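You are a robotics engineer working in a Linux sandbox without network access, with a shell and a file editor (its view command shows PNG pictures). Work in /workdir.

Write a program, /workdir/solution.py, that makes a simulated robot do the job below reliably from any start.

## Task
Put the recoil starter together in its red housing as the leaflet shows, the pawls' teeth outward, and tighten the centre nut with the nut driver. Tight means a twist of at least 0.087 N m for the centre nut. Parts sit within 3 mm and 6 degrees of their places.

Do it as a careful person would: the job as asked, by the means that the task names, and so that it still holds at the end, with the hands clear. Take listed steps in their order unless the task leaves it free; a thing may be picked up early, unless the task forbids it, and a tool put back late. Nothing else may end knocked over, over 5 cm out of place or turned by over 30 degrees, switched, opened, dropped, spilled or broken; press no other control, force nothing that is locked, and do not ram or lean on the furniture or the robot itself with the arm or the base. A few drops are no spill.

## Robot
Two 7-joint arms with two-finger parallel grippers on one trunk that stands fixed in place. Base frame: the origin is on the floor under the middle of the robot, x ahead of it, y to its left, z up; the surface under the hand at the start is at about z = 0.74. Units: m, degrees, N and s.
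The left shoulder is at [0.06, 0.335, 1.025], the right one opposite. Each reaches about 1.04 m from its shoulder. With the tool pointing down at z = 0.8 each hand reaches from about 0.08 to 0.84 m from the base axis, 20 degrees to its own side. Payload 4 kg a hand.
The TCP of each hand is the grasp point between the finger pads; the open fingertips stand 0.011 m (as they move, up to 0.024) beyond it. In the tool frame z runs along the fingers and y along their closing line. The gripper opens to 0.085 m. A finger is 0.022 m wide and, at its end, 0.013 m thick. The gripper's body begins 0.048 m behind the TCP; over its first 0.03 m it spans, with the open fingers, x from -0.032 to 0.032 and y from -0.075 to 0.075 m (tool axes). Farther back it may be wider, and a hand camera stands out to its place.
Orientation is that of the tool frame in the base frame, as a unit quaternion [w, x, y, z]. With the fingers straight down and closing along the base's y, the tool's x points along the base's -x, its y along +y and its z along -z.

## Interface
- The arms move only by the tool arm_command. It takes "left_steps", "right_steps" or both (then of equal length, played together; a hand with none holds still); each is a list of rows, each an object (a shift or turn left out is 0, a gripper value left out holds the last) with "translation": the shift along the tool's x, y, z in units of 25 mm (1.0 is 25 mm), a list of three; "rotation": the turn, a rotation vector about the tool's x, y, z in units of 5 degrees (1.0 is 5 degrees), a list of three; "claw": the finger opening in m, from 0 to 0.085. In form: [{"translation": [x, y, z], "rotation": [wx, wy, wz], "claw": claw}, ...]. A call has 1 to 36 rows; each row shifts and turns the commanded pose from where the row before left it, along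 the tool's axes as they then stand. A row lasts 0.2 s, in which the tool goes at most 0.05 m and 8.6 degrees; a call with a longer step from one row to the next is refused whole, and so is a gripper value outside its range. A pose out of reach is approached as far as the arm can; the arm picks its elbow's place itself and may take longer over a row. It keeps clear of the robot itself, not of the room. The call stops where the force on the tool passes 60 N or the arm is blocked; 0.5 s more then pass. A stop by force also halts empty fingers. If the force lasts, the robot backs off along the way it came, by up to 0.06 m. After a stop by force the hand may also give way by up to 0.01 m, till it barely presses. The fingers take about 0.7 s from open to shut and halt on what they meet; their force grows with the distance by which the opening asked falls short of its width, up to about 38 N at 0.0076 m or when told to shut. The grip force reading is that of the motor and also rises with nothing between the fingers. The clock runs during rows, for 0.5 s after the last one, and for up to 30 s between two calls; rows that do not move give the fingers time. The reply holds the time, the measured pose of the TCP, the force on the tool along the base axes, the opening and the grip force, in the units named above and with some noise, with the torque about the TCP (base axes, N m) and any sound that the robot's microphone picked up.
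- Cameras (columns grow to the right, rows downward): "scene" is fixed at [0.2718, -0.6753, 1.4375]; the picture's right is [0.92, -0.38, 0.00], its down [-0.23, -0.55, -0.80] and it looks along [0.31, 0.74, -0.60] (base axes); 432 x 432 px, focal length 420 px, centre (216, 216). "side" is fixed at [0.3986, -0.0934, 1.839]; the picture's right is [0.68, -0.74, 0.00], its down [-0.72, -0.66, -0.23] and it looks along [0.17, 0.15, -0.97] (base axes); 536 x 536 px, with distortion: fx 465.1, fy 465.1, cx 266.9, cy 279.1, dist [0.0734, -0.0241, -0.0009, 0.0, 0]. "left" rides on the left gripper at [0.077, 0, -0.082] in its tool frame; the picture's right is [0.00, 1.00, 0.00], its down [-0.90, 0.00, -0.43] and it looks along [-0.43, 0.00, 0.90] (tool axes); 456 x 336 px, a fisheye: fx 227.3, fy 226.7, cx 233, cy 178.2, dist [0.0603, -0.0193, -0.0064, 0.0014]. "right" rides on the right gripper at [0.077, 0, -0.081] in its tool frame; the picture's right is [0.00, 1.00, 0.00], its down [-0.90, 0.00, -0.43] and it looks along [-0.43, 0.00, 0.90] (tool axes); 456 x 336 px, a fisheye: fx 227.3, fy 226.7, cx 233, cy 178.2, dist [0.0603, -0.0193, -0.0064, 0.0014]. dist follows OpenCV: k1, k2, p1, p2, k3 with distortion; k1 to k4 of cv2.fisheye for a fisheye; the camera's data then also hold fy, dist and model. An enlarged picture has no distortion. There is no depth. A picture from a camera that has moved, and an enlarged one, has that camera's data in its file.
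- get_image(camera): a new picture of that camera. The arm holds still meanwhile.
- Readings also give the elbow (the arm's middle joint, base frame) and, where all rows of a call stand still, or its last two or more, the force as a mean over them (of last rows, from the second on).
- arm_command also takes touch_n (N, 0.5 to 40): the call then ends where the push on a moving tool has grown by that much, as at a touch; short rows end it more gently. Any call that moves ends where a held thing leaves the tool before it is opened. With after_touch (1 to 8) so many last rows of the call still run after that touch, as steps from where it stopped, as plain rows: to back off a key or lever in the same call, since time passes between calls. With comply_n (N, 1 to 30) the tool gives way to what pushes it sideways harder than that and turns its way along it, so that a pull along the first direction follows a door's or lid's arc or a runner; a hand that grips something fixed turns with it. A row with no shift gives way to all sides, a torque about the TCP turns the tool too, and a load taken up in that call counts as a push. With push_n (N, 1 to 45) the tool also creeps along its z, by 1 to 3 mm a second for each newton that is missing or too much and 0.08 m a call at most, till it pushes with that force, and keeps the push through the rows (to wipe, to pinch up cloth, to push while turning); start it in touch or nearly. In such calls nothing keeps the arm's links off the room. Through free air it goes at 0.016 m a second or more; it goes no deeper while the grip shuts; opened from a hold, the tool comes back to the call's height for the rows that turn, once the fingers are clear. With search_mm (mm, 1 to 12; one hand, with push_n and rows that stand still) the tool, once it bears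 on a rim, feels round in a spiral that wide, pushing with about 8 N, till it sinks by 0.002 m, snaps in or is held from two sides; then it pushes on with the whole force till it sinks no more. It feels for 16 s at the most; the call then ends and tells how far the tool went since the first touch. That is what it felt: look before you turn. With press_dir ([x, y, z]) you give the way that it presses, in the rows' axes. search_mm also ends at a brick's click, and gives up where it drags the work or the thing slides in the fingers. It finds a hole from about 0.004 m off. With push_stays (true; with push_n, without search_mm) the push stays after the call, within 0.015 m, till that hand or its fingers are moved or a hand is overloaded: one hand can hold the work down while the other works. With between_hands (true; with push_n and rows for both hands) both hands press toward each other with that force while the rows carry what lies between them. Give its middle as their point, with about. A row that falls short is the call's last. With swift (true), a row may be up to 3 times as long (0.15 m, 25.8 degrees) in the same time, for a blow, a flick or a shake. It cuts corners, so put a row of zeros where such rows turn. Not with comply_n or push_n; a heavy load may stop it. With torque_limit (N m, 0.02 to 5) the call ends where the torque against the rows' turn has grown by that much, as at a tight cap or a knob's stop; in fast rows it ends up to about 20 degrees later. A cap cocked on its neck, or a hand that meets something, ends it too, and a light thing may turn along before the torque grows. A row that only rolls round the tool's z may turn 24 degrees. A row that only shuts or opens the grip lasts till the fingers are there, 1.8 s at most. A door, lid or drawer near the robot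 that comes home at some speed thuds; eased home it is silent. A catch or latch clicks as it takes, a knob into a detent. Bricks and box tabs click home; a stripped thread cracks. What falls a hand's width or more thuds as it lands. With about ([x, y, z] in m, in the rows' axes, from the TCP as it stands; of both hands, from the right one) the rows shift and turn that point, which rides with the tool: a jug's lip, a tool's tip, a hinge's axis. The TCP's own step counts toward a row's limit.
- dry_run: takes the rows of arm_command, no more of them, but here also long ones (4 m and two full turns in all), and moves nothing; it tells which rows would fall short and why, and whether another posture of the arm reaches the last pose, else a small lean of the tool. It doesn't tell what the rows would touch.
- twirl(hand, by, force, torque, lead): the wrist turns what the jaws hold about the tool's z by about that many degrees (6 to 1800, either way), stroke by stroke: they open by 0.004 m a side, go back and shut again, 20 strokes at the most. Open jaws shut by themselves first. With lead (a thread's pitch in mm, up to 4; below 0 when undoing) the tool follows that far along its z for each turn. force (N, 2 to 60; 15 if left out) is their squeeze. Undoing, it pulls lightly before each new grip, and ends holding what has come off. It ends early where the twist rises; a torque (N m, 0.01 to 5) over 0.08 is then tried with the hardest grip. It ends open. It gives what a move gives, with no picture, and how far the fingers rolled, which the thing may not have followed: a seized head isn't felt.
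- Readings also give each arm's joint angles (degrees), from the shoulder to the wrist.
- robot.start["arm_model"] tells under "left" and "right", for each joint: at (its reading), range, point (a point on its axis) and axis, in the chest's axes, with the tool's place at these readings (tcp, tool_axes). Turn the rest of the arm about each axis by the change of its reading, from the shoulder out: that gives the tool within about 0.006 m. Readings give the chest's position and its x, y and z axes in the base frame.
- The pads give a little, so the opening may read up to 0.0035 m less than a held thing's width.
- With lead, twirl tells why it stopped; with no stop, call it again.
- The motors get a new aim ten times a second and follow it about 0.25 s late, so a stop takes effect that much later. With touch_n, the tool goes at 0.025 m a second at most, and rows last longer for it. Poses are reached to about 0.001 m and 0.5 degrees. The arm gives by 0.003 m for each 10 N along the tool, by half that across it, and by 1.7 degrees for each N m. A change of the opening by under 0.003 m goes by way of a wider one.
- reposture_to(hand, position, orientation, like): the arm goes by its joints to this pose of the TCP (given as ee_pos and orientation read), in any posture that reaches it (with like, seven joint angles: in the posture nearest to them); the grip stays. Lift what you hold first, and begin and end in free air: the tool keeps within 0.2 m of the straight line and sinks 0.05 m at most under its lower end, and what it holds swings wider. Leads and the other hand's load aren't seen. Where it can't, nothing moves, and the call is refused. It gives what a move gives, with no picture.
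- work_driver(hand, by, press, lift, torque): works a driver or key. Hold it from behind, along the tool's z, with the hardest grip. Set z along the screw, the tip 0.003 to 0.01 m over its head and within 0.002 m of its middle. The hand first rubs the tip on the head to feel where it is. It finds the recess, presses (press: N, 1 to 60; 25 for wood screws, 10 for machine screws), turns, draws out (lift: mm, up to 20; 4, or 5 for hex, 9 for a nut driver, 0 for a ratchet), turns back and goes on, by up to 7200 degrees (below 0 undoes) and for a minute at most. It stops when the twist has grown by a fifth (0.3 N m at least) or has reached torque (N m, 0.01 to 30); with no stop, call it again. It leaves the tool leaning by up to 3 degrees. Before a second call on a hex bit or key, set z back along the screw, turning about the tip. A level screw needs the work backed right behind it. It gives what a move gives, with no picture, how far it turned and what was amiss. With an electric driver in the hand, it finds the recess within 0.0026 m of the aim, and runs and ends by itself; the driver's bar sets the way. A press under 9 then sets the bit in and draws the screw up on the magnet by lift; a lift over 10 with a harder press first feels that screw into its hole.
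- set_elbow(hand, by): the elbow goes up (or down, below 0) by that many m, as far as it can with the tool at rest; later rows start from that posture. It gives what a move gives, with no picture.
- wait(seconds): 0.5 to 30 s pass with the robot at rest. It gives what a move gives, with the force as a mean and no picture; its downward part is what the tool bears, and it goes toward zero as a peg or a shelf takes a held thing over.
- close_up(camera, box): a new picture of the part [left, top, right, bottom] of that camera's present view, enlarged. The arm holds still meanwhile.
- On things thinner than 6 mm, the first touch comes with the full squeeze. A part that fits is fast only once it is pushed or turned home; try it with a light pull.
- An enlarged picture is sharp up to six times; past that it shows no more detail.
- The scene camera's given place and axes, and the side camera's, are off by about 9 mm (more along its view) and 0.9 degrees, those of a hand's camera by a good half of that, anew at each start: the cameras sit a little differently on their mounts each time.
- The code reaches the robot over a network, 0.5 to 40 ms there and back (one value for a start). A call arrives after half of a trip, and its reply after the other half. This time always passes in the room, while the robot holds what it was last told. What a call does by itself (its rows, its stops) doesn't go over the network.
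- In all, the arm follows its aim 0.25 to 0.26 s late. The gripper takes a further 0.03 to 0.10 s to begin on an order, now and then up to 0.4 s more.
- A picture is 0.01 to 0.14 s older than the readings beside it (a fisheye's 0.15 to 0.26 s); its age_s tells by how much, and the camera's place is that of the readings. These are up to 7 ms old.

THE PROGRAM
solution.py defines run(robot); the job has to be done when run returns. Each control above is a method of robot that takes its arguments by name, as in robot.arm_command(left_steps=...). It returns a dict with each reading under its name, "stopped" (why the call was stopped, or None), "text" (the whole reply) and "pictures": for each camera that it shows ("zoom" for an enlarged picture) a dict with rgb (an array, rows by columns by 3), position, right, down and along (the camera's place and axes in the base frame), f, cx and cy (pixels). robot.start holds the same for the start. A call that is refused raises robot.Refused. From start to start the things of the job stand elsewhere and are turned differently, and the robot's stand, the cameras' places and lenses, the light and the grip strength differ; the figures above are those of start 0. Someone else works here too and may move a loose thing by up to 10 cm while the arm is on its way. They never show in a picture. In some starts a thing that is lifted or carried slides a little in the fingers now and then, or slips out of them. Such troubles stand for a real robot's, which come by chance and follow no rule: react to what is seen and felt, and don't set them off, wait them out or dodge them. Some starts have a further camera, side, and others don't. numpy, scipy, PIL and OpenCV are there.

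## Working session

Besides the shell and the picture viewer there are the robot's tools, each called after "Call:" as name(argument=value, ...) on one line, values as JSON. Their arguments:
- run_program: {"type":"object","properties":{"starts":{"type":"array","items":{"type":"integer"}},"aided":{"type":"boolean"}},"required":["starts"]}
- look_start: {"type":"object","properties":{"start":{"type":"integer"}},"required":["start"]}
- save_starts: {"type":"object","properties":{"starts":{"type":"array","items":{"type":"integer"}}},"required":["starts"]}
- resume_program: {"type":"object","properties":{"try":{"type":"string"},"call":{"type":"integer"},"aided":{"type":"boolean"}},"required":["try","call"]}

Start 0 reads:
t: 0.0
left_ee_pos: [0.426, 0.1728, 1.1171]
left_orientation: [0.0, 0.0, 1.0, 0.0]
left_contact_force: [0.0, -0.5, -0.3]
left_moment: [0.0, 0.0, 0.02]
left_grip_width: 0.0849
left_finger_force: 0.0
left_joint angles: [-2.9, 14.4, -34.9, 79.5, 8.2, 88.6, 148.8]
left_elbow: [0.1608, 0.3402, 1.4317]
right_ee_pos: [0.4168, -0.1939, 1.1074]
right_orientation: [0.0, 0.0, 1.0, 0.0]
right_contact_force: [-0.2, -1.0, 0.3]
right_moment: [0.0, -0.02, 0.0]
right_grip_width: 0.085
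right_finger_force: 0.1
right_joint angles: [-28.2, 21.8, -71.5, 83.3, 20.6, 89.4, 137.8]
right_elbow: [0.1911, -0.4098, 1.419]
chest position: [-0.0001, -0.0, 1.0248]
chest axes: [[1.0, -0.0002, 0.0], [0.0002, 1.0, 0.0], [0.0, 0.0, 1.0]]
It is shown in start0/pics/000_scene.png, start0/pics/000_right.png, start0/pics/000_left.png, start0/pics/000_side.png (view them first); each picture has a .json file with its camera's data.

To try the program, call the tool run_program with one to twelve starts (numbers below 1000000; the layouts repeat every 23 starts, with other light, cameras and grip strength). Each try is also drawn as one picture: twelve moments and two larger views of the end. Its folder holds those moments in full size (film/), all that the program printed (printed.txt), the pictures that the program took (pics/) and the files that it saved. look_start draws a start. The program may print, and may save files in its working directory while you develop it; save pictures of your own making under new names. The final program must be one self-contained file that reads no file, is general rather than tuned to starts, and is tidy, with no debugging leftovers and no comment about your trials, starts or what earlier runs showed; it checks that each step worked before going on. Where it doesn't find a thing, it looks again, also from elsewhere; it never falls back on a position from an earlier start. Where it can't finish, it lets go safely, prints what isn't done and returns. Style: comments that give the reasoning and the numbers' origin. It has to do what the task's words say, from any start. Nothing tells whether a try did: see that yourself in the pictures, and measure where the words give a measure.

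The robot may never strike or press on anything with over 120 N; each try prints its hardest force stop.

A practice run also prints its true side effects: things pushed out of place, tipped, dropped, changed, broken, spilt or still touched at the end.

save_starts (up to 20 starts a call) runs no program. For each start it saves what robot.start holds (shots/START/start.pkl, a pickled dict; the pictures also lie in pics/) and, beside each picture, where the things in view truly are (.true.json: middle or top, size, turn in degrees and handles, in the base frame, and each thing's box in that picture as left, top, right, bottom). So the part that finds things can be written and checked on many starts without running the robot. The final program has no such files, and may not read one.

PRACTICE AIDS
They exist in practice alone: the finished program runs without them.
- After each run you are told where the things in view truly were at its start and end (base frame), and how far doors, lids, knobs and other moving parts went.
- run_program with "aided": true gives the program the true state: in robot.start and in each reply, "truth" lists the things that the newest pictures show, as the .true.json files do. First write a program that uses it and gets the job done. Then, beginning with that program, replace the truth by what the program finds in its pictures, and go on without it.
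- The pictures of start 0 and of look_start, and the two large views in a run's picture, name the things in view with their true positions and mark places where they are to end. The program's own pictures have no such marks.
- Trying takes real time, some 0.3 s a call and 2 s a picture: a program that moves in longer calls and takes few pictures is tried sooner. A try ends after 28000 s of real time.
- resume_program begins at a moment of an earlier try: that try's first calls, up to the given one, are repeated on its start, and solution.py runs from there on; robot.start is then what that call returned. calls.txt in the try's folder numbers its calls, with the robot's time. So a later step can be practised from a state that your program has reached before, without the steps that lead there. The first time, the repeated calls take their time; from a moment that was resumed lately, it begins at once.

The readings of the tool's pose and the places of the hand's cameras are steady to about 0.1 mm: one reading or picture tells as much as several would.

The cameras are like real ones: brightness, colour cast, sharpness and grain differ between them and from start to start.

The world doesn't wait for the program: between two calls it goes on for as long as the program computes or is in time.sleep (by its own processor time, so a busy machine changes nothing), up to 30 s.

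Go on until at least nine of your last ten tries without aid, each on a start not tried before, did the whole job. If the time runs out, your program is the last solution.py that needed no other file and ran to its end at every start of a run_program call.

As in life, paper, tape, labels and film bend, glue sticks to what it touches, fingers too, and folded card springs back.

```bash
cd /workdir; ls -laR . | head -60; for f in start0/pics/*.json; do echo $f; cat $f; echo; done; nproc; free -g; python3 -c "import cv2, scipy, numpy; print(cv2.__version__, scipy.__version__, numpy.__version__)"
```

```text
.:
total 16
drwxr-xr-x  4 agent agent 4096 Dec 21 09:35 .
drwxr-xr-x 22 root  root  4096 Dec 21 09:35 ..
drwxr-xr-x  2 agent agent 4096 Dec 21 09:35 pics
drwxr-xr-x  3 agent agent 4096 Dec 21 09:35 start0

./pics:
total 8
drwxr-xr-x 2 agent agent 4096 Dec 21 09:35 .
drwxr-xr-x 4 agent agent 4096 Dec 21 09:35 ..

./start0:
total 12
drwxr-xr-x 3 agent agent 4096 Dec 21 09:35 .
drwxr-xr-x 4 agent agent 4096 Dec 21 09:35 ..
drwxr-xr-x 2 agent agent 4096 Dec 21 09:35 pics

./start0/pics:
total 1148
drwxr-xr-x 2 agent agent   4096 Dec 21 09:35 .
drwxr-xr-x 3 agent agent   4096 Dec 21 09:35 ..
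-rw-r--r-- 1 agent agent    270 Jan  1  1970 000_left.json
-rw-r--r-- 1 agent agent 204834 Jan  1  1970 000_left.png
-rw-r--r-- 1 agent agent    274 Jan  1  1970 000_right.json
-rw-r--r-- 1 agent agent 218558 Jan  1  1970 000_right.png
-rw-r--r-- 1 agent agent    197 Jan  1  1970 000_scene.json
-rw-r--r-- 1 agent agent 295686 Jan  1  1970 000_scene.png
-rw-r--r-- 1 agent agent    274 Jan  1  1970 000_side.json
-rw-r--r-- 1 agent agent 420056 Jan  1  1970 000_side.png
start0/pics/000_left.json
{"position": [0.3497, 0.1727, 1.1985], "right": [-0.0, 1.0, -0.0011], "down": [0.9024, 0.0005, 0.4309], "along": [0.4309, -0.001, -0.9024], "f": 227.3, "cx": 233.0, "cy": 178.2, "fy": 226.7, "dist": [0.0603, -0.0193, -0.0064, 0.0014], "model": "fisheye", "age_s": 0.164}
start0/pics/000_right.json
{"position": [0.3401, -0.1941, 1.1894], "right": [0.0001, 1.0, -0.0004], "down": [0.9023, 0.0001, 0.4311], "along": [0.4311, -0.0004, -0.9023], "f": 227.3, "cx": 233.0, "cy": 178.2, "fy": 226.7, "dist": [0.0603, -0.0193, -0.0064, 0.0014], "model": "fisheye", "age_s": 0.212}
start0/pics/000_scene.json
{"position": [0.2718, -0.6753, 1.4375], "right": [0.923, -0.3847, 0.0], "down": [-0.231, -0.5542, -0.7997], "along": [0.3077, 0.7381, -0.6004], "f": 419.5, "cx": 216.0, "cy": 216.0, "age_s": 0.044}
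start0/pics/000_side.json
{"position": [0.3986, -0.0934, 1.839], "right": [0.6762, -0.7367, 0.0], "down": [-0.7177, -0.6587, -0.2257], "along": [0.1663, 0.1526, -0.9742], "f": 465.1, "cx": 266.9, "cy": 279.1, "fy": 465.1, "dist": [0.0734, -0.0241, -0.0009, 0.0, 0], "model": "radial", "age_s": 0.056}
2
               total        used        free      shared  buff/cache   available
Mem:               3           0           3           0           0           3
Swap:              0           0           0
4.12.0 1.16.1 2.3.5
```

View /workdir/start0/pics/000_scene.png

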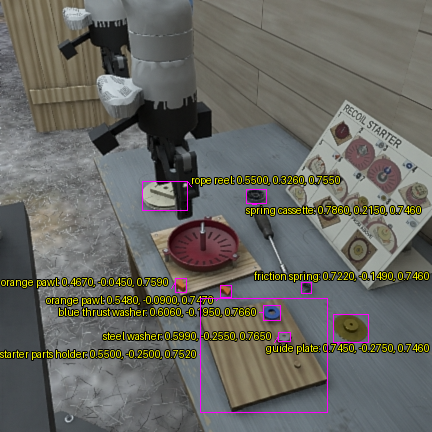

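View /workdir/start0/pics/000_right.png

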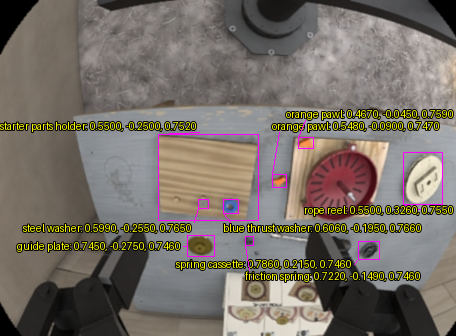

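View /workdir/start0/pics/000_left.png

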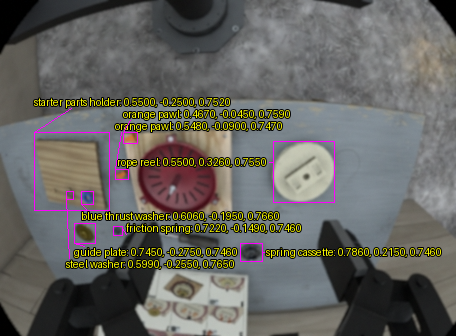

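View /workdir/start0/pics/000_side.png

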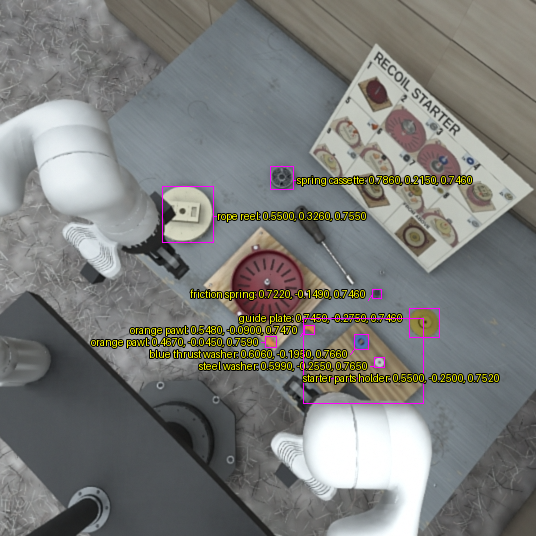

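Call:
save_starts(starts=[0,1,2,3,4,5,6,7,8,9,10,11])

```text
shots/0: start.pkl, pics/000_scene.true.json, pics/000_right.true.json, pics/000_left.true.json, pics/000_side.true.json
shots/1: start.pkl, pics/000_scene.true.json, pics/000_right.true.json, pics/000_left.true.json, pics/000_side.true.json
shots/2: start.pkl, pics/000_scene.true.json, pics/000_right.true.json, pics/000_left.true.json, pics/000_side.true.json
shots/3: start.pkl, pics/000_scene.true.json, pics/000_right.true.json, pics/000_left.true.json, pics/000_side.true.json
shots/4: start.pkl, pics/000_scene.true.json, pics/000_right.true.json, pics/000_left.true.json, pics/000_side.true.json
shots/5: start.pkl, pics/000_scene.true.json, pics/000_right.true.json, pics/000_left.true.json, pics/000_side.true.json
shots/6: start.pkl, pics/000_scene.true.json, pics/000_right.true.json, pics/000_left.true.json, pics/000_side.true.json
shots/7: start.pkl, pics/000_scene.true.json, pics/000_right.true.json, pics/000_left.true.json, pics/000_side.true.json
shots/8: start.pkl, pics/000_scene.true.json, pics/000_right.true.json, pics/000_left.true.json, pics/000_side.true.json
shots/9: start.pkl, pics/000_scene.true.json, pics/000_right.true.json, pics/000_left.true.json, pics/000_side.true.json
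shots/10: start.pkl, pics/000_scene.true.json, pics/000_right.true.json, pics/000_left.true.json, pics/000_side.true.json
shots/11: start.pkl, pics/000_scene.true.json, pics/000_right.true.json, pics/000_left.true.json, pics/000_side.true.json
```

```bash
cd /workdir; cat > solution.py <<'EOF'
import numpy as np
from PIL import Image
def run(robot):
    s = robot.start
    for k, v in s.items():
        if k not in ('pictures',):
            print(k, ':', v)
    for k, v in s['pictures'].items():
        print(k, {a: b for a, b in v.items() if a != 'rgb'})
    for i, (cam, box) in enumerate([('side', [300, 40, 536, 276]), ('scene', [290, 90, 432, 290]),
                     ('side', [330, 50, 430, 150]), ('side', [380, 90, 480, 190]), ('side', [305, 100, 405, 200]), ('side', [370, 170, 470, 270]), ('side', [430, 150, 530, 250]),
                     ('scene', [140, 170, 280, 310]), ('scene', [240, 260, 380, 400])]):
        r = robot.close_up(camera=cam, box=box)
        print(r['text'])
        z = r['pictures']['zoom']
        print({a: b for a, b in z.items() if a != 'rgb'}, z['rgb'].shape)
    print(dir(robot))
EOF
```

```text
(no output)
```

Call:
run_program(starts=[0], aided=true)

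```text
start 0: the program ran to its end; ended at 0 s after 9 calls; force stops 0; side effects: none; picture: runs/002_start0/film.png
truly, at the start (base frame, m): spring cassette middle [0.786, 0.215, 0.746], turned -82.0 degrees; blue thrust washer middle [0.606, -0.195, 0.766], turned -96.0 degrees; rope reel middle [0.55, 0.326, 0.755], turned 129.0 degrees; orange pawl middle [0.548, -0.09, 0.747], turned -138.0 degrees; orange pawl middle [0.467, -0.045, 0.759], turned 25.0 degrees; friction spring middle [0.722, -0.149, 0.746], turned -138.0 degrees; guide plate middle [0.745, -0.275, 0.746], turned -115.0 degrees; steel washer middle [0.599, -0.255, 0.765], turned -96.0 degrees; starter parts holder middle [0.55, -0.25, 0.752], turned -96.0 degrees
truly, at the end (base frame, m): spring cassette middle [0.786, 0.215, 0.746], turned -82.0 degrees; blue thrust washer middle [0.606, -0.195, 0.766], turned -96.0 degrees; rope reel middle [0.55, 0.326, 0.755], turned 129.0 degrees; orange pawl middle [0.548, -0.09, 0.747], turned -138.0 degrees; orange pawl middle [0.467, -0.045, 0.759], turned 25.0 degrees; friction spring middle [0.722, -0.149, 0.746], turned -138.0 degrees; guide plate middle [0.745, -0.275, 0.746], turned -115.0 degrees; steel washer middle [0.599, -0.255, 0.765], turned -96.0 degrees; centre nut middle [0.77, -0.126, 0.742], turned -126.0 degrees; starter parts holder middle [0.55, -0.25, 0.752], turned -96.0 degrees
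sition': array([ 0.3986, -0.0934,  1.839 ]), 'right': array([ 0.6762, -0.7367,  0.    ]), 'down': array([-0.7177, -0.6587, -0.2257]), 'along': array([ 0.1663,  0.1526, -0.9742]), 'f': 2522.4, 'cx': -336.4, 'cy': 1223.0, 'age_s': 0.093} (536, 536, 3)
5.44 times; it has an f, cx and cy of its own
{'position': array([ 0.3986, -0.0934,  1.839 ]), 'right': array([ 0.6762, -0.7367,  0.    ]), 'down': array([-0.7177, -0.6587, -0.2257]), 'along': array([ 0.1663,  0.1526, -0.9742]), 'f': 2530.7, 'cx': -605.5, 'cy': 1012.5, 'age_s': 0.067} (536, 536, 3)
5.40 times; it has an f, cx and cy of its own
{'position': array([ 0.3986, -0.0934,  1.839 ]), 'right': array([ 0.6762, -0.7367,  0.    ]), 'down': array([-0.7177, -0.6587, -0.2257]), 'along': array([ 0.1663,  0.1526, -0.9742]), 'f': 2509.9, 'cx': -203.3, 'cy': 957.1, 'age_s': 0.05} (536, 536, 3)
5.40 times; it has an f, cx and cy of its own
{'position': array([ 0.3986, -0.0934,  1.839 ]), 'right': array([ 0.6762, -0.7367,  0.    ]), 'down': array([-0.7177, -0.6587, -0.2257]), 'along': array([ 0.1663,  0.1526, -0.9742]), 'f': 2509.9, 'cx': -549.3, 'cy': 583.8, 'age_s': 0.033} (536, 536, 3)
5.42 times; it has an f, cx and cy of its own
{'position': array([ 0.3986, -0.0934,  1.839 ]), 'right': array([ 0.6762, -0.7367,  0.    ]), 'down': array([-0.7177, -0.6587, -0.2257]), 'along': array([ 0.1663,  0.1526, -0.9742]), 'f': 2520.3, 'cx': -866.3, 'cy': 689.5, 'age_s': 0.083} (536, 536, 3)
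3.09 times; it has an f, cx and cy of its own
{'position': array([ 0.2718, -0.6753,  1.4375]), 'right': array([ 0.923 , -0.3847,  0.    ]), 'down': array([-0.231 , -0.5542, -0.7997]), 'along': array([ 0.3077,  0.7381, -0.6004]), 'f': 1294.3, 'cx': 234.5, 'cy': 141.9, 'age_s': 0.054} (432, 432, 3)
3.09 times; it has an f, cx and cy of its own
{'position': array([ 0.2718, -0.6753,  1.4375]), 'right': array([ 0.923 , -0.3847,  0.    ]), 'down': array([-0.231 , -0.5542, -0.7997]), 'along': array([ 0.3077,  0.7381, -0.6004]), 'f': 1294.3, 'cx': -74.1, 'cy': -135.8, 'age_s': 0.094} (432, 432, 3)
['Refused', '__class__', '__delattr__', '__dict__', '__dir__', '__doc__', '__eq__', '__firstlineno__', '__format__', '__ge__', '__getattr__', '__getattribute__', '__getstate__', '__gt__', '__hash__', '__init__', '__init_subclass__', '__le__', '__lt__', '__module__', '__ne__', '__new__', '__reduce__', '__reduce_ex__', '__repr__', '__setattr__', '__sizeof__', '__static_attributes__', '__str__', '__subclasshook__', '__weakref__', '_answer', '_n', 'start']
```

```bash
cd /workdir; ls -R runs | head -60; cat runs/002_start0/printed.txt | head -80; cat shots/0/pics/000_side.true.json
```

```text
runs:
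002_start0

runs/002_start0:
calls.txt
film
film.png
pics
printed.txt
solution.py

runs/002_start0/film:
00_0s.png
01_0s.png
02_0s.png
03_0s.png
04_0s.png
05_0s.png
06_0s.png
07_0s.png
08_0s.png
09_0s.png
10_0s.png
11_0s.png

runs/002_start0/pics:
000_left.json
000_left.png
000_right.json
000_right.png
000_scene.json
000_scene.png
000_side.json
000_side.png
001_zoom.json
001_zoom.png
002_zoom.json
002_zoom.png
003_zoom.json
003_zoom.png
004_zoom.json
004_zoom.png
005_zoom.json
005_zoom.png
006_zoom.json
006_zoom.png
007_zoom.json
007_zoom.png
008_zoom.json
008_zoom.png
009_zoom.json
009_zoom.png
stopped : None
text : t: 0.0
left_ee_pos: [0.426, 0.1728, 1.1171]
left_orientation: [0.0, 0.0, 1.0, 0.0]
left_contact_force: [0.0, -0.5, -0.3]
left_moment: [0.0, 0.0, 0.02]
left_grip_width: 0.0849
left_finger_force: 0.0
left_joint angles: [-2.9, 14.4, -34.9, 79.5, 8.2, 88.6, 148.8]
left_elbow: [0.1608, 0.3402, 1.4317]
right_ee_pos: [0.4168, -0.1939, 1.1074]
right_orientation: [0.0, 0.0, 1.0, 0.0]
right_contact_force: [-0.2, -1.0, 0.3]
right_moment: [0.0, -0.02, 0.0]
right_grip_width: 0.085
right_finger_force: 0.1
right_joint angles: [-28.2, 21.8, -71.5, 83.3, 20.6, 89.4, 137.8]
right_elbow: [0.1911, -0.4098, 1.419]
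chest position: [-0.0001, -0.0, 1.0248]
chest axes: [[1.0, -0.0002, 0.0], [0.0002, 1.0, 0.0], [0.0, 0.0, 1.0]]
t : 0.0
left_ee_pos : [0.426, 0.1728, 1.1171]
left_orientation : [0.0, 0.0, 1.0, 0.0]
left_contact_force : [0.0, -0.5, -0.3]
left_moment : [0.0, 0.0, 0.02]
left_grip_width : 0.0849
left_finger_force : 0.0
left_joint angles : [-2.9, 14.4, -34.9, 79.5, 8.2, 88.6, 148.8]
left_elbow : [0.1608, 0.3402, 1.4317]
right_ee_pos : [0.4168, -0.1939, 1.1074]
right_orientation : [0.0, 0.0, 1.0, 0.0]
right_contact_force : [-0.2, -1.0, 0.3]
right_moment : [0.0, -0.02, 0.0]
right_grip_width : 0.085
right_finger_force : 0.1
right_joint angles : [-28.2, 21.8, -71.5, 83.3, 20.6, 89.4, 137.8]
right_elbow : [0.1911, -0.4098, 1.419]
chest position : [-0.0001, -0.0, 1.0248]
chest axes : [[1.0, -0.0002, 0.0], [0.0002, 1.0, 0.0], [0.0, 0.0, 1.0]]
truth : [{'name': 'spring cassette', 'centre': [0.786, 0.215, 0.746], 'size': [0.058, 0.058, 0.012], 'yaw': -82.0, 'tilt': 0, 'foot_top_z': [0.74, 0.752]}, {'name': 'blue thrust washer', 'centre': [0.606, -0.195, 0.766], 'size': [0.034, 0.032, 0.005], 'yaw': -96.0, 'tilt': 0, 'foot_top_z': [0.764, 0.769]}, {'name': 'rope reel', 'centre': [0.55, 0.326, 0.755], 'size': [0.14, 0.14, 0.03], 'yaw': 129.0, 'tilt': 0, 'foot_top_z': [0.74, 0.77]}, {'name': 'orange pawl', 'centre': [0.548, -0.09, 0.747], 'size': [0.02, 0.024, 0.015], 'yaw': -138.0, 'tilt': 0, 'foot_top_z': [0.74, 0.755]}, {'name': 'orange pawl', 'centre': [0.467, -0.045, 0.759], 'size': [0.02, 0.024, 0.015], 'yaw': 25.0, 'tilt': 0, 'foot_top_z': [0.752, 0.767]}, {'name': 'friction spring', 'centre': [0.722, -0.149, 0.746], 'size': [0.021, 0.021, 0.012], 'yaw': -138.0, 'tilt': 0, 'foot_top_z': [0.74, 0.752]}, {'name': 'guide plate', 'centre': [0.745, -0.275, 0.746], 'size': [0.068, 0.068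, 0.012], 'yaw': -115.0, 'tilt': 0, 'foot_top_z': [0.74, 0.752]}, {'name': 'steel washer', 'centre': [0.599, -0.255, 0.765], 'size': [0.022, 0.021, 0.002], 'yaw': -96.0, 'tilt': 0, 'foot_top_z': [0.764, 0.766]}, {'name': 'starter parts holder', 'centre': [0.55, -0.25, 0.752], 'size': [0.2, 0.18, 0.024], 'yaw': -96.0, 'tilt': 0, 'foot_top_z': [0.74, 0.764]}]
arm_model : {'left': {'at': [-2.94, 14.42, -34.85, 79.46, 8.18, 88.64, 148.76], 'range': [[-175.0, 175.0], [-126.0, 126.0], [-175.0, 175.0], [2.0, 145.0], [-175.0, 175.0], [-117.0, 117.0], [-175.0, 175.0]], 'point': [[0.06, 0.33, -0.1284], [0.0597, 0.3354, 0.0], [0.1117, 0.3444, 0.2038], [0.1608, 0.3417, 0.4084], [0.3357, 0.2282, 0.4044], [0.4261, 0.1731, 0.4019], [0.426, 0.173, 0.2344]], 'axis': [[0.0, 0.0, -1.0], [-0.0514, 0.9987, 0.0], [0.2487, 0.0128, 0.9685], [0.5106, 0.848, -0.1423], [0.8547, -0.5186, -0.0237], [0.5188, 0.8549, 0.0], [0.0, 0.0, -1.0]], 'slides': [False, False, False, False, False, False, False], 'tcp': [0.426, 0.173, 0.0924], 'tool_axes': [[-1.0, 0.0002, 0.0], [0.0002, 1.0, 0.0], [0.0, 0.0, -1.0]]}, 'right': {'at': [-28.19, 21.78, -71.48, 83.34, 20.61, 89.42, 137.81], 'range': [[-175.0, 175.0], [-126.0, 126.0], [-175.0, 175.0], [2.0, 145.0], [-175.0, 175.0], [-117.0, 117.0], [-175.0, 175.0]], 'point': [[0.06, -0.33, -0.1284], [0.0575, -0.3347, 0.0], [0.1233, -0.3772, 0.1954], [0.1881, -0.4097, 0.393], [0.3385, -0.2653, 0.3932], [0.4169, -0.1941, 0.3923], [0.4169, -0.1939, 0.2248]], 'axis': [[0.0, 0.0, 1.0], [0.4725, 0.8814, 0.0], [-0.3271, 0.1753, -0.9286], [-0.626, 0.6959, 0.3519], [-0.7411, -0.6714, 0.0094], [-0.6714, 0.7411, -0.0001], [-0.0006, -0.0004, 1.0]], 'slides': [False, False, False, False, False, False, False], 'tcp': [0.417, -0.1938, 0.0828], 'tool_axes': [[-1.0, 0.0003, -0.0006], [0.0003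, 1.0, 0.0004], [0.0006, 0.0004, -1.0]]}}
scene {'position': array([ 0.2718, -0.6753,  1.4375]), 'right': array([ 0.923 , -0.3847,  0.    ]), 'down': array([-0.231 , -0.5542, -0.7997]), 'along': array([ 0.3077,  0.7381, -0.6004]), 'f': 419.5, 'cx': 216.0, 'cy': 216.0, 'age_s': 0.044}
right {'position': array([ 0.3401, -0.1941,  1.1894]), 'right': array([ 1.e-04,  1.e+00, -4.e-04]), 'down': array([9.023e-01, 1.000e-04, 4.311e-01]), 'along': array([ 4.311e-01, -4.000e-04, -9.023e-01]), 'f': 227.3, 'cx': 233.0, 'cy': 178.2, 'fy': 226.7, 'dist': array([ 0.0603, -0.0193, -0.0064,  0.0014]), 'model': 'fisheye', 'age_s': 0.212}
left {'position': array([0.3497, 0.1727, 1.1985]), 'right': array([-0.    ,  1.    , -0.0011]), 'down': array([9.024e-01, 5.000e-04, 4.309e-01]), 'along': array([ 0.4309, -0.001 , -0.9024]), 'f': 227.3, 'cx': 233.0, 'cy': 178.2, 'fy': 226.7, 'dist': array([ 0.0603, -0.0193, -0.0064,  0.0014]), 'model': 'fisheye', 'age_s': 0.164}
side {'position': array([ 0.3986, -0.0934,  1.839 ]), 'right': array([ 0.6762, -0.7367,  0.    ]), 'down': array([-0.7177, -0.6587, -0.2257]), 'along': array([ 0.1663,  0.1526, -0.9742]), 'f': 465.1, 'cx': 266.9, 'cy': 279.1, 'fy': 465.1, 'dist': array([ 0.0734, -0.0241, -0.0009,  0.    ,  0.    ]), 'model': 'radial', 'age_s': 0.056}
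2.31 times; it has an f, cx and cy of its own
{'position': array([ 0.3986, -0.0934,  1.839 ]), 'right': array([ 0.6762, -0.7367,  0.    ]), 'down': array([-0.7177, -0.6587, -0.2257]), 'along': array([ 0.1663,  0.1526, -0.9742]), 'f': 1075.8, 'cx': -74.4, 'cy': 542.7, 'age_s': 0.07} (536, 536, 3)
2.16 times; it has an f, cx and cy of its own
{'position': array([ 0.2718, -0.6753,  1.4375]), 'right': array([ 0.923 , -0.3847,  0.    ]), 'down': array([-0.231 , -0.5542, -0.7997]), 'along': array([ 0.3077,  0.7381, -0.6004]), 'f': 906.0, 'cx': -34.6, 'cy': 272.2, 'age_s': 0.031} (432, 432, 3)
5.42 times; it has an f, cx and cy of its own
{'position': array([ 0.3986, -0.0934,  1.839 ]), 'right': array([ 0.6762, -0.7367,  0.    ]), 'down': array([-0.7177, -0.6587, -0.2257]), 'along': array([ 0.1663,  0.1526, -0.9742]), 'f': 2522.4, 'cx': -336.4, 'cy': 1223.0, 'age_s': 0.093} (536, 536, 3)
5.44 times; it has an f, cx and cy of its own
{'position': array([ 0.3986, -0.0934,  1.839 ]), 'right': array([ 0.6762, -0.7367,  0.    ]), 'down': array([-0.7177, -0.6587, -0.2257]), 'along': array([ 0.1663,  0.1526, -0.9742]), 'f': 2530.7, 'cx': -605.5, 'cy': 1012.5, 'age_s': 0.067} (536, 536, 3)
5.40 times; it has an f, cx and cy of its own
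{'position': array([ 0.3986, -0.0934,  1.839 ]), 'right': array([ 0.6762, -0.7367,  0.    ]), 'down': array([-0.7177, -0.6587, -0.2257]), 'along': array([ 0.1663,  0.1526, -0.9742]), 'f': 2509.9, 'cx': -203.3, 'cy': 957.1, 'age_s': 0.05} (536, 536, 3)
5.40 times; it has an f, cx and cy of its own
{'position': array([ 0.3986, -0.0934,  1.839 ]), 'right': array([ 0.6762, -0.7367,  0.    ]), 'down': array([-0.7177, -0.6587, -0.2257]), 'along': array([ 0.1663,  0.1526, -0.9742]), 'f': 2509.9, 'cx': -549.3, 'cy': 583.8, 'age_s': 0.033} (536, 536, 3)
5.42 times; it has an f, cx and cy of its own
{'position': array([ 0.3986, -0.0934,  1.839 ]), 'right': array([ 0.6762, -0.7367,  0.    ]), 'down': array([-0.7177, -0.6587, -0.2257]), 'along': array([ 0.1663,  0.1526, -0.9742]), 'f': 2520.3, 'cx': -866.3, 'cy': 689.5, 'age_s': 0.083} (536, 536, 3)
3.09 times; it has an f, cx and cy of its own
{'position': array([ 0.2718, -0.6753,  1.4375]), 'right': array([ 0.923 , -0.3847,  0.    ]), 'down': array([-0.231 , -0.5542, -0.7997]), 'along': array([ 0.3077,  0.7381, -0.6004]), 'f': 1294.3, 'cx': 234.5, 'cy': 141.9, 'age_s': 0.054} (432, 432, 3)
3.09 times; it has an f, cx and cy of its own
{'position': array([ 0.2718, -0.6753,  1.4375]), 'right': array([ 0.923 , -0.3847,  0.    ]), 'down': array([-0.231 , -0.5542, -0.7997]), 'along': array([ 0.3077,  0.7381, -0.6004]), 'f': 1294.3, 'cx': -74.1, 'cy': -135.8, 'age_s': 0.094} (432, 432, 3)
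['Refused', '__class__', '__delattr__', '__dict__', '__dir__', '__doc__', '__eq__', '__firstlineno__', '__format__', '__ge__', '__getattr__', '__getattribute__', '__getstate__', '__gt__', '__hash__', '__init__', '__init_subclass__', '__le__', '__lt__', '__module__', '__ne__', '__new__', '__reduce__', '__reduce_ex__', '__repr__', '__setattr__', '__sizeof__', '__static_attributes__', '__str__', '__subclasshook__', '__weakref__', '_answer', '_n', 'start']
{"time_s": 0.0, "things": [{"name": "spring cassette", "centre": [0.786, 0.215, 0.746], "size": [0.058, 0.058, 0.012], "yaw": -82.0, "tilt": 0, "foot_top_z": [0.74, 0.752], "box": [270, 166, 293, 189]}, {"name": "blue thrust washer", "centre": [0.606, -0.195, 0.766], "size": [0.034, 0.032, 0.005], "yaw": -96.0, "tilt": 0, "foot_top_z": [0.764, 0.769], "box": [354, 334, 368, 349]}, {"name": "rope reel", "centre": [0.55, 0.326, 0.755], "size": [0.14, 0.14, 0.03], "yaw": 129.0, "tilt": 0, "foot_top_z": [0.74, 0.77], "box": [162, 186, 213, 242]}, {"name": "orange pawl", "centre": [0.548, -0.09, 0.747], "size": [0.02, 0.024, 0.015], "yaw": -138.0, "tilt": 0, "foot_top_z": [0.74, 0.755], "box": [304, 325, 314, 334]}, {"name": "orange pawl", "centre": [0.467, -0.045, 0.759], "size": [0.02, 0.024, 0.015], "yaw": 25.0, "tilt": 0, "foot_top_z": [0.752, 0.767], "box": [265, 336, 276, 347]}, {"name": "friction spring", "centre": [0.722, -0.149, 0.746], "size": [0.021, 0.021, 0.012], "yaw": -138.0, "tilt": 0, "foot_top_z": [0.74, 0.752], "box": [372, 289, 381, 298]}, {"name": "guide plate", "centre": [0.745, -0.275, 0.746], "size": [0.068, 0.068, 0.012], "yaw": -115.0, "tilt": 0, "foot_top_z": [0.74, 0.752], "box": [409, 308, 439, 337]}, {"name": "steel washer", "centre": [0.599, -0.255, 0.765], "size": [0.022, 0.021, 0.002], "yaw": -96.0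, "tilt": 0, "foot_top_z": [0.764, 0.766], "box": [374, 357, 384, 367]}, {"name": "starter parts holder", "centre": [0.55, -0.25, 0.752], "size": [0.2, 0.18, 0.024], "yaw": -96.0, "tilt": 0, "foot_top_z": [0.74, 0.764], "box": [303, 318, 423, 403]}]}
```

View /workdir/runs/002_start0/film.png

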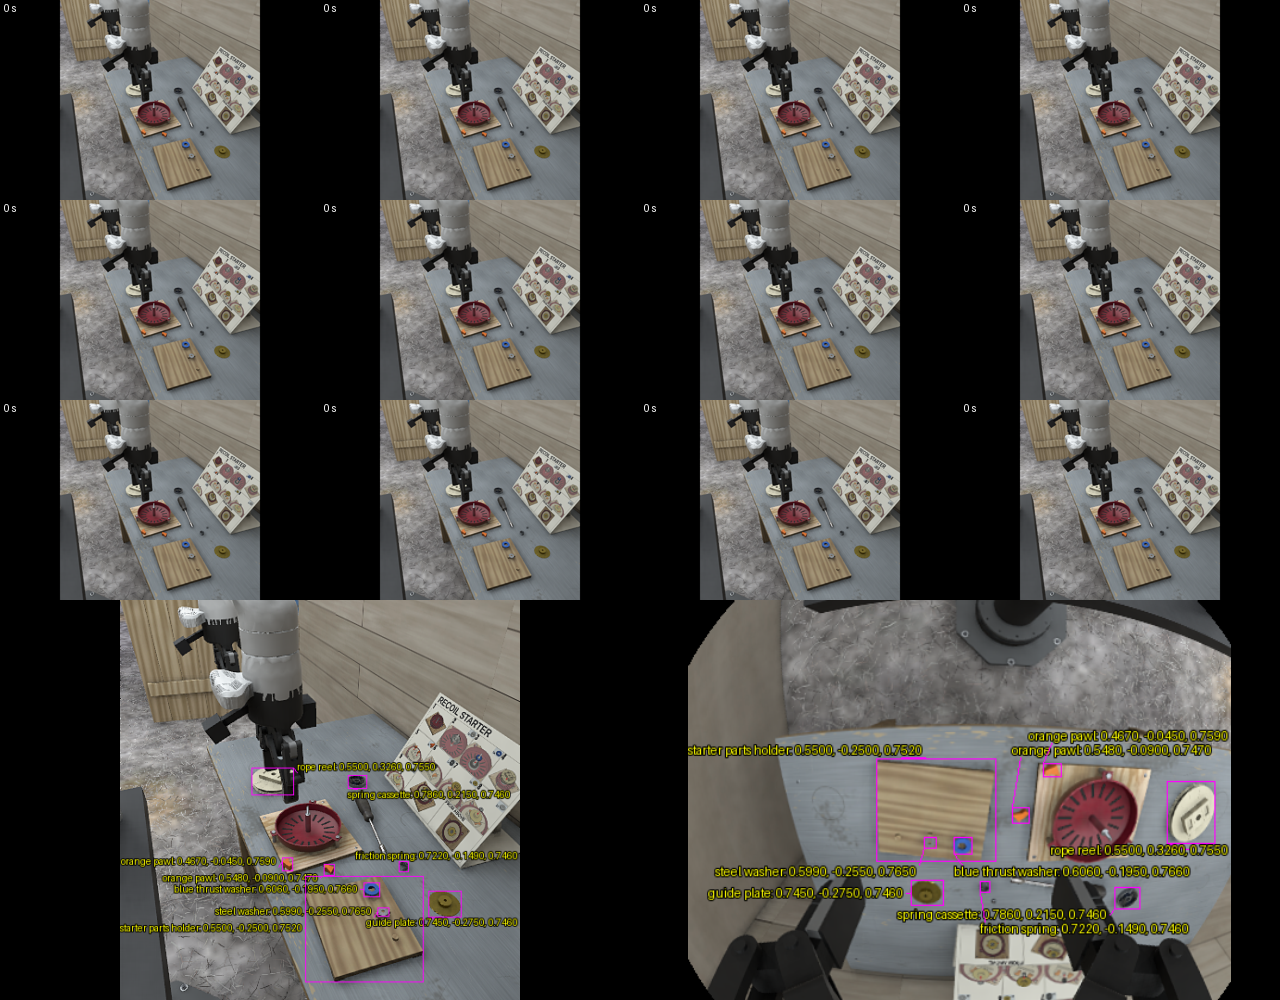

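```bash
cd /workdir; mkdir -p v; cat > mont.py <<'EOF'
import sys, cv2, numpy as np
def montage(ims, cols, out, size=None):
    if size: ims=[cv2.resize(i,(size,int(size*i.shape[0]/i.shape[1])),interpolation=cv2.INTER_CUBIC) for i in ims]
    h=max(i.shape[0] for i in ims); w=max(i.shape[1] for i in ims)
    rows=(len(ims)+cols-1)//cols
    M=np.zeros((rows*h,cols*w,3),np.uint8)
    for k,i in enumerate(ims):
        if i.ndim==2: i=np.dstack([i]*3)
        M[(k//cols)*h:(k//cols)*h+i.shape[0],(k%cols)*w:(k%cols)*w+i.shape[1]]=i
    cv2.imwrite(out,M)
if __name__=='__main__':
    out=sys.argv[1]; cols=int(sys.argv[2]); size=int(sys.argv[3])
    ims=[]
    for f in sys.argv[4:]:
        i=cv2.imread(f)
        cv2.putText(i,'/'.join(f.split('/')[-3:]).replace('pics/','').replace('.png',''),(3,14),cv2.FONT_HERSHEY_SIMPLEX,0.45,(0,255,255),1)
        ims.append(i)
    montage(ims,cols,out,size or None)
EOF
P=runs/002_start0/pics; python3 mont.py v/a.png 2 700 $P/001_zoom.png $P/002_zoom.png $P/008_zoom.png $P/009_zoom.png;  python3 mont.py v/b.png 3 0 $P/00[3-7]_zoom.png
```

```text
(no output)
```

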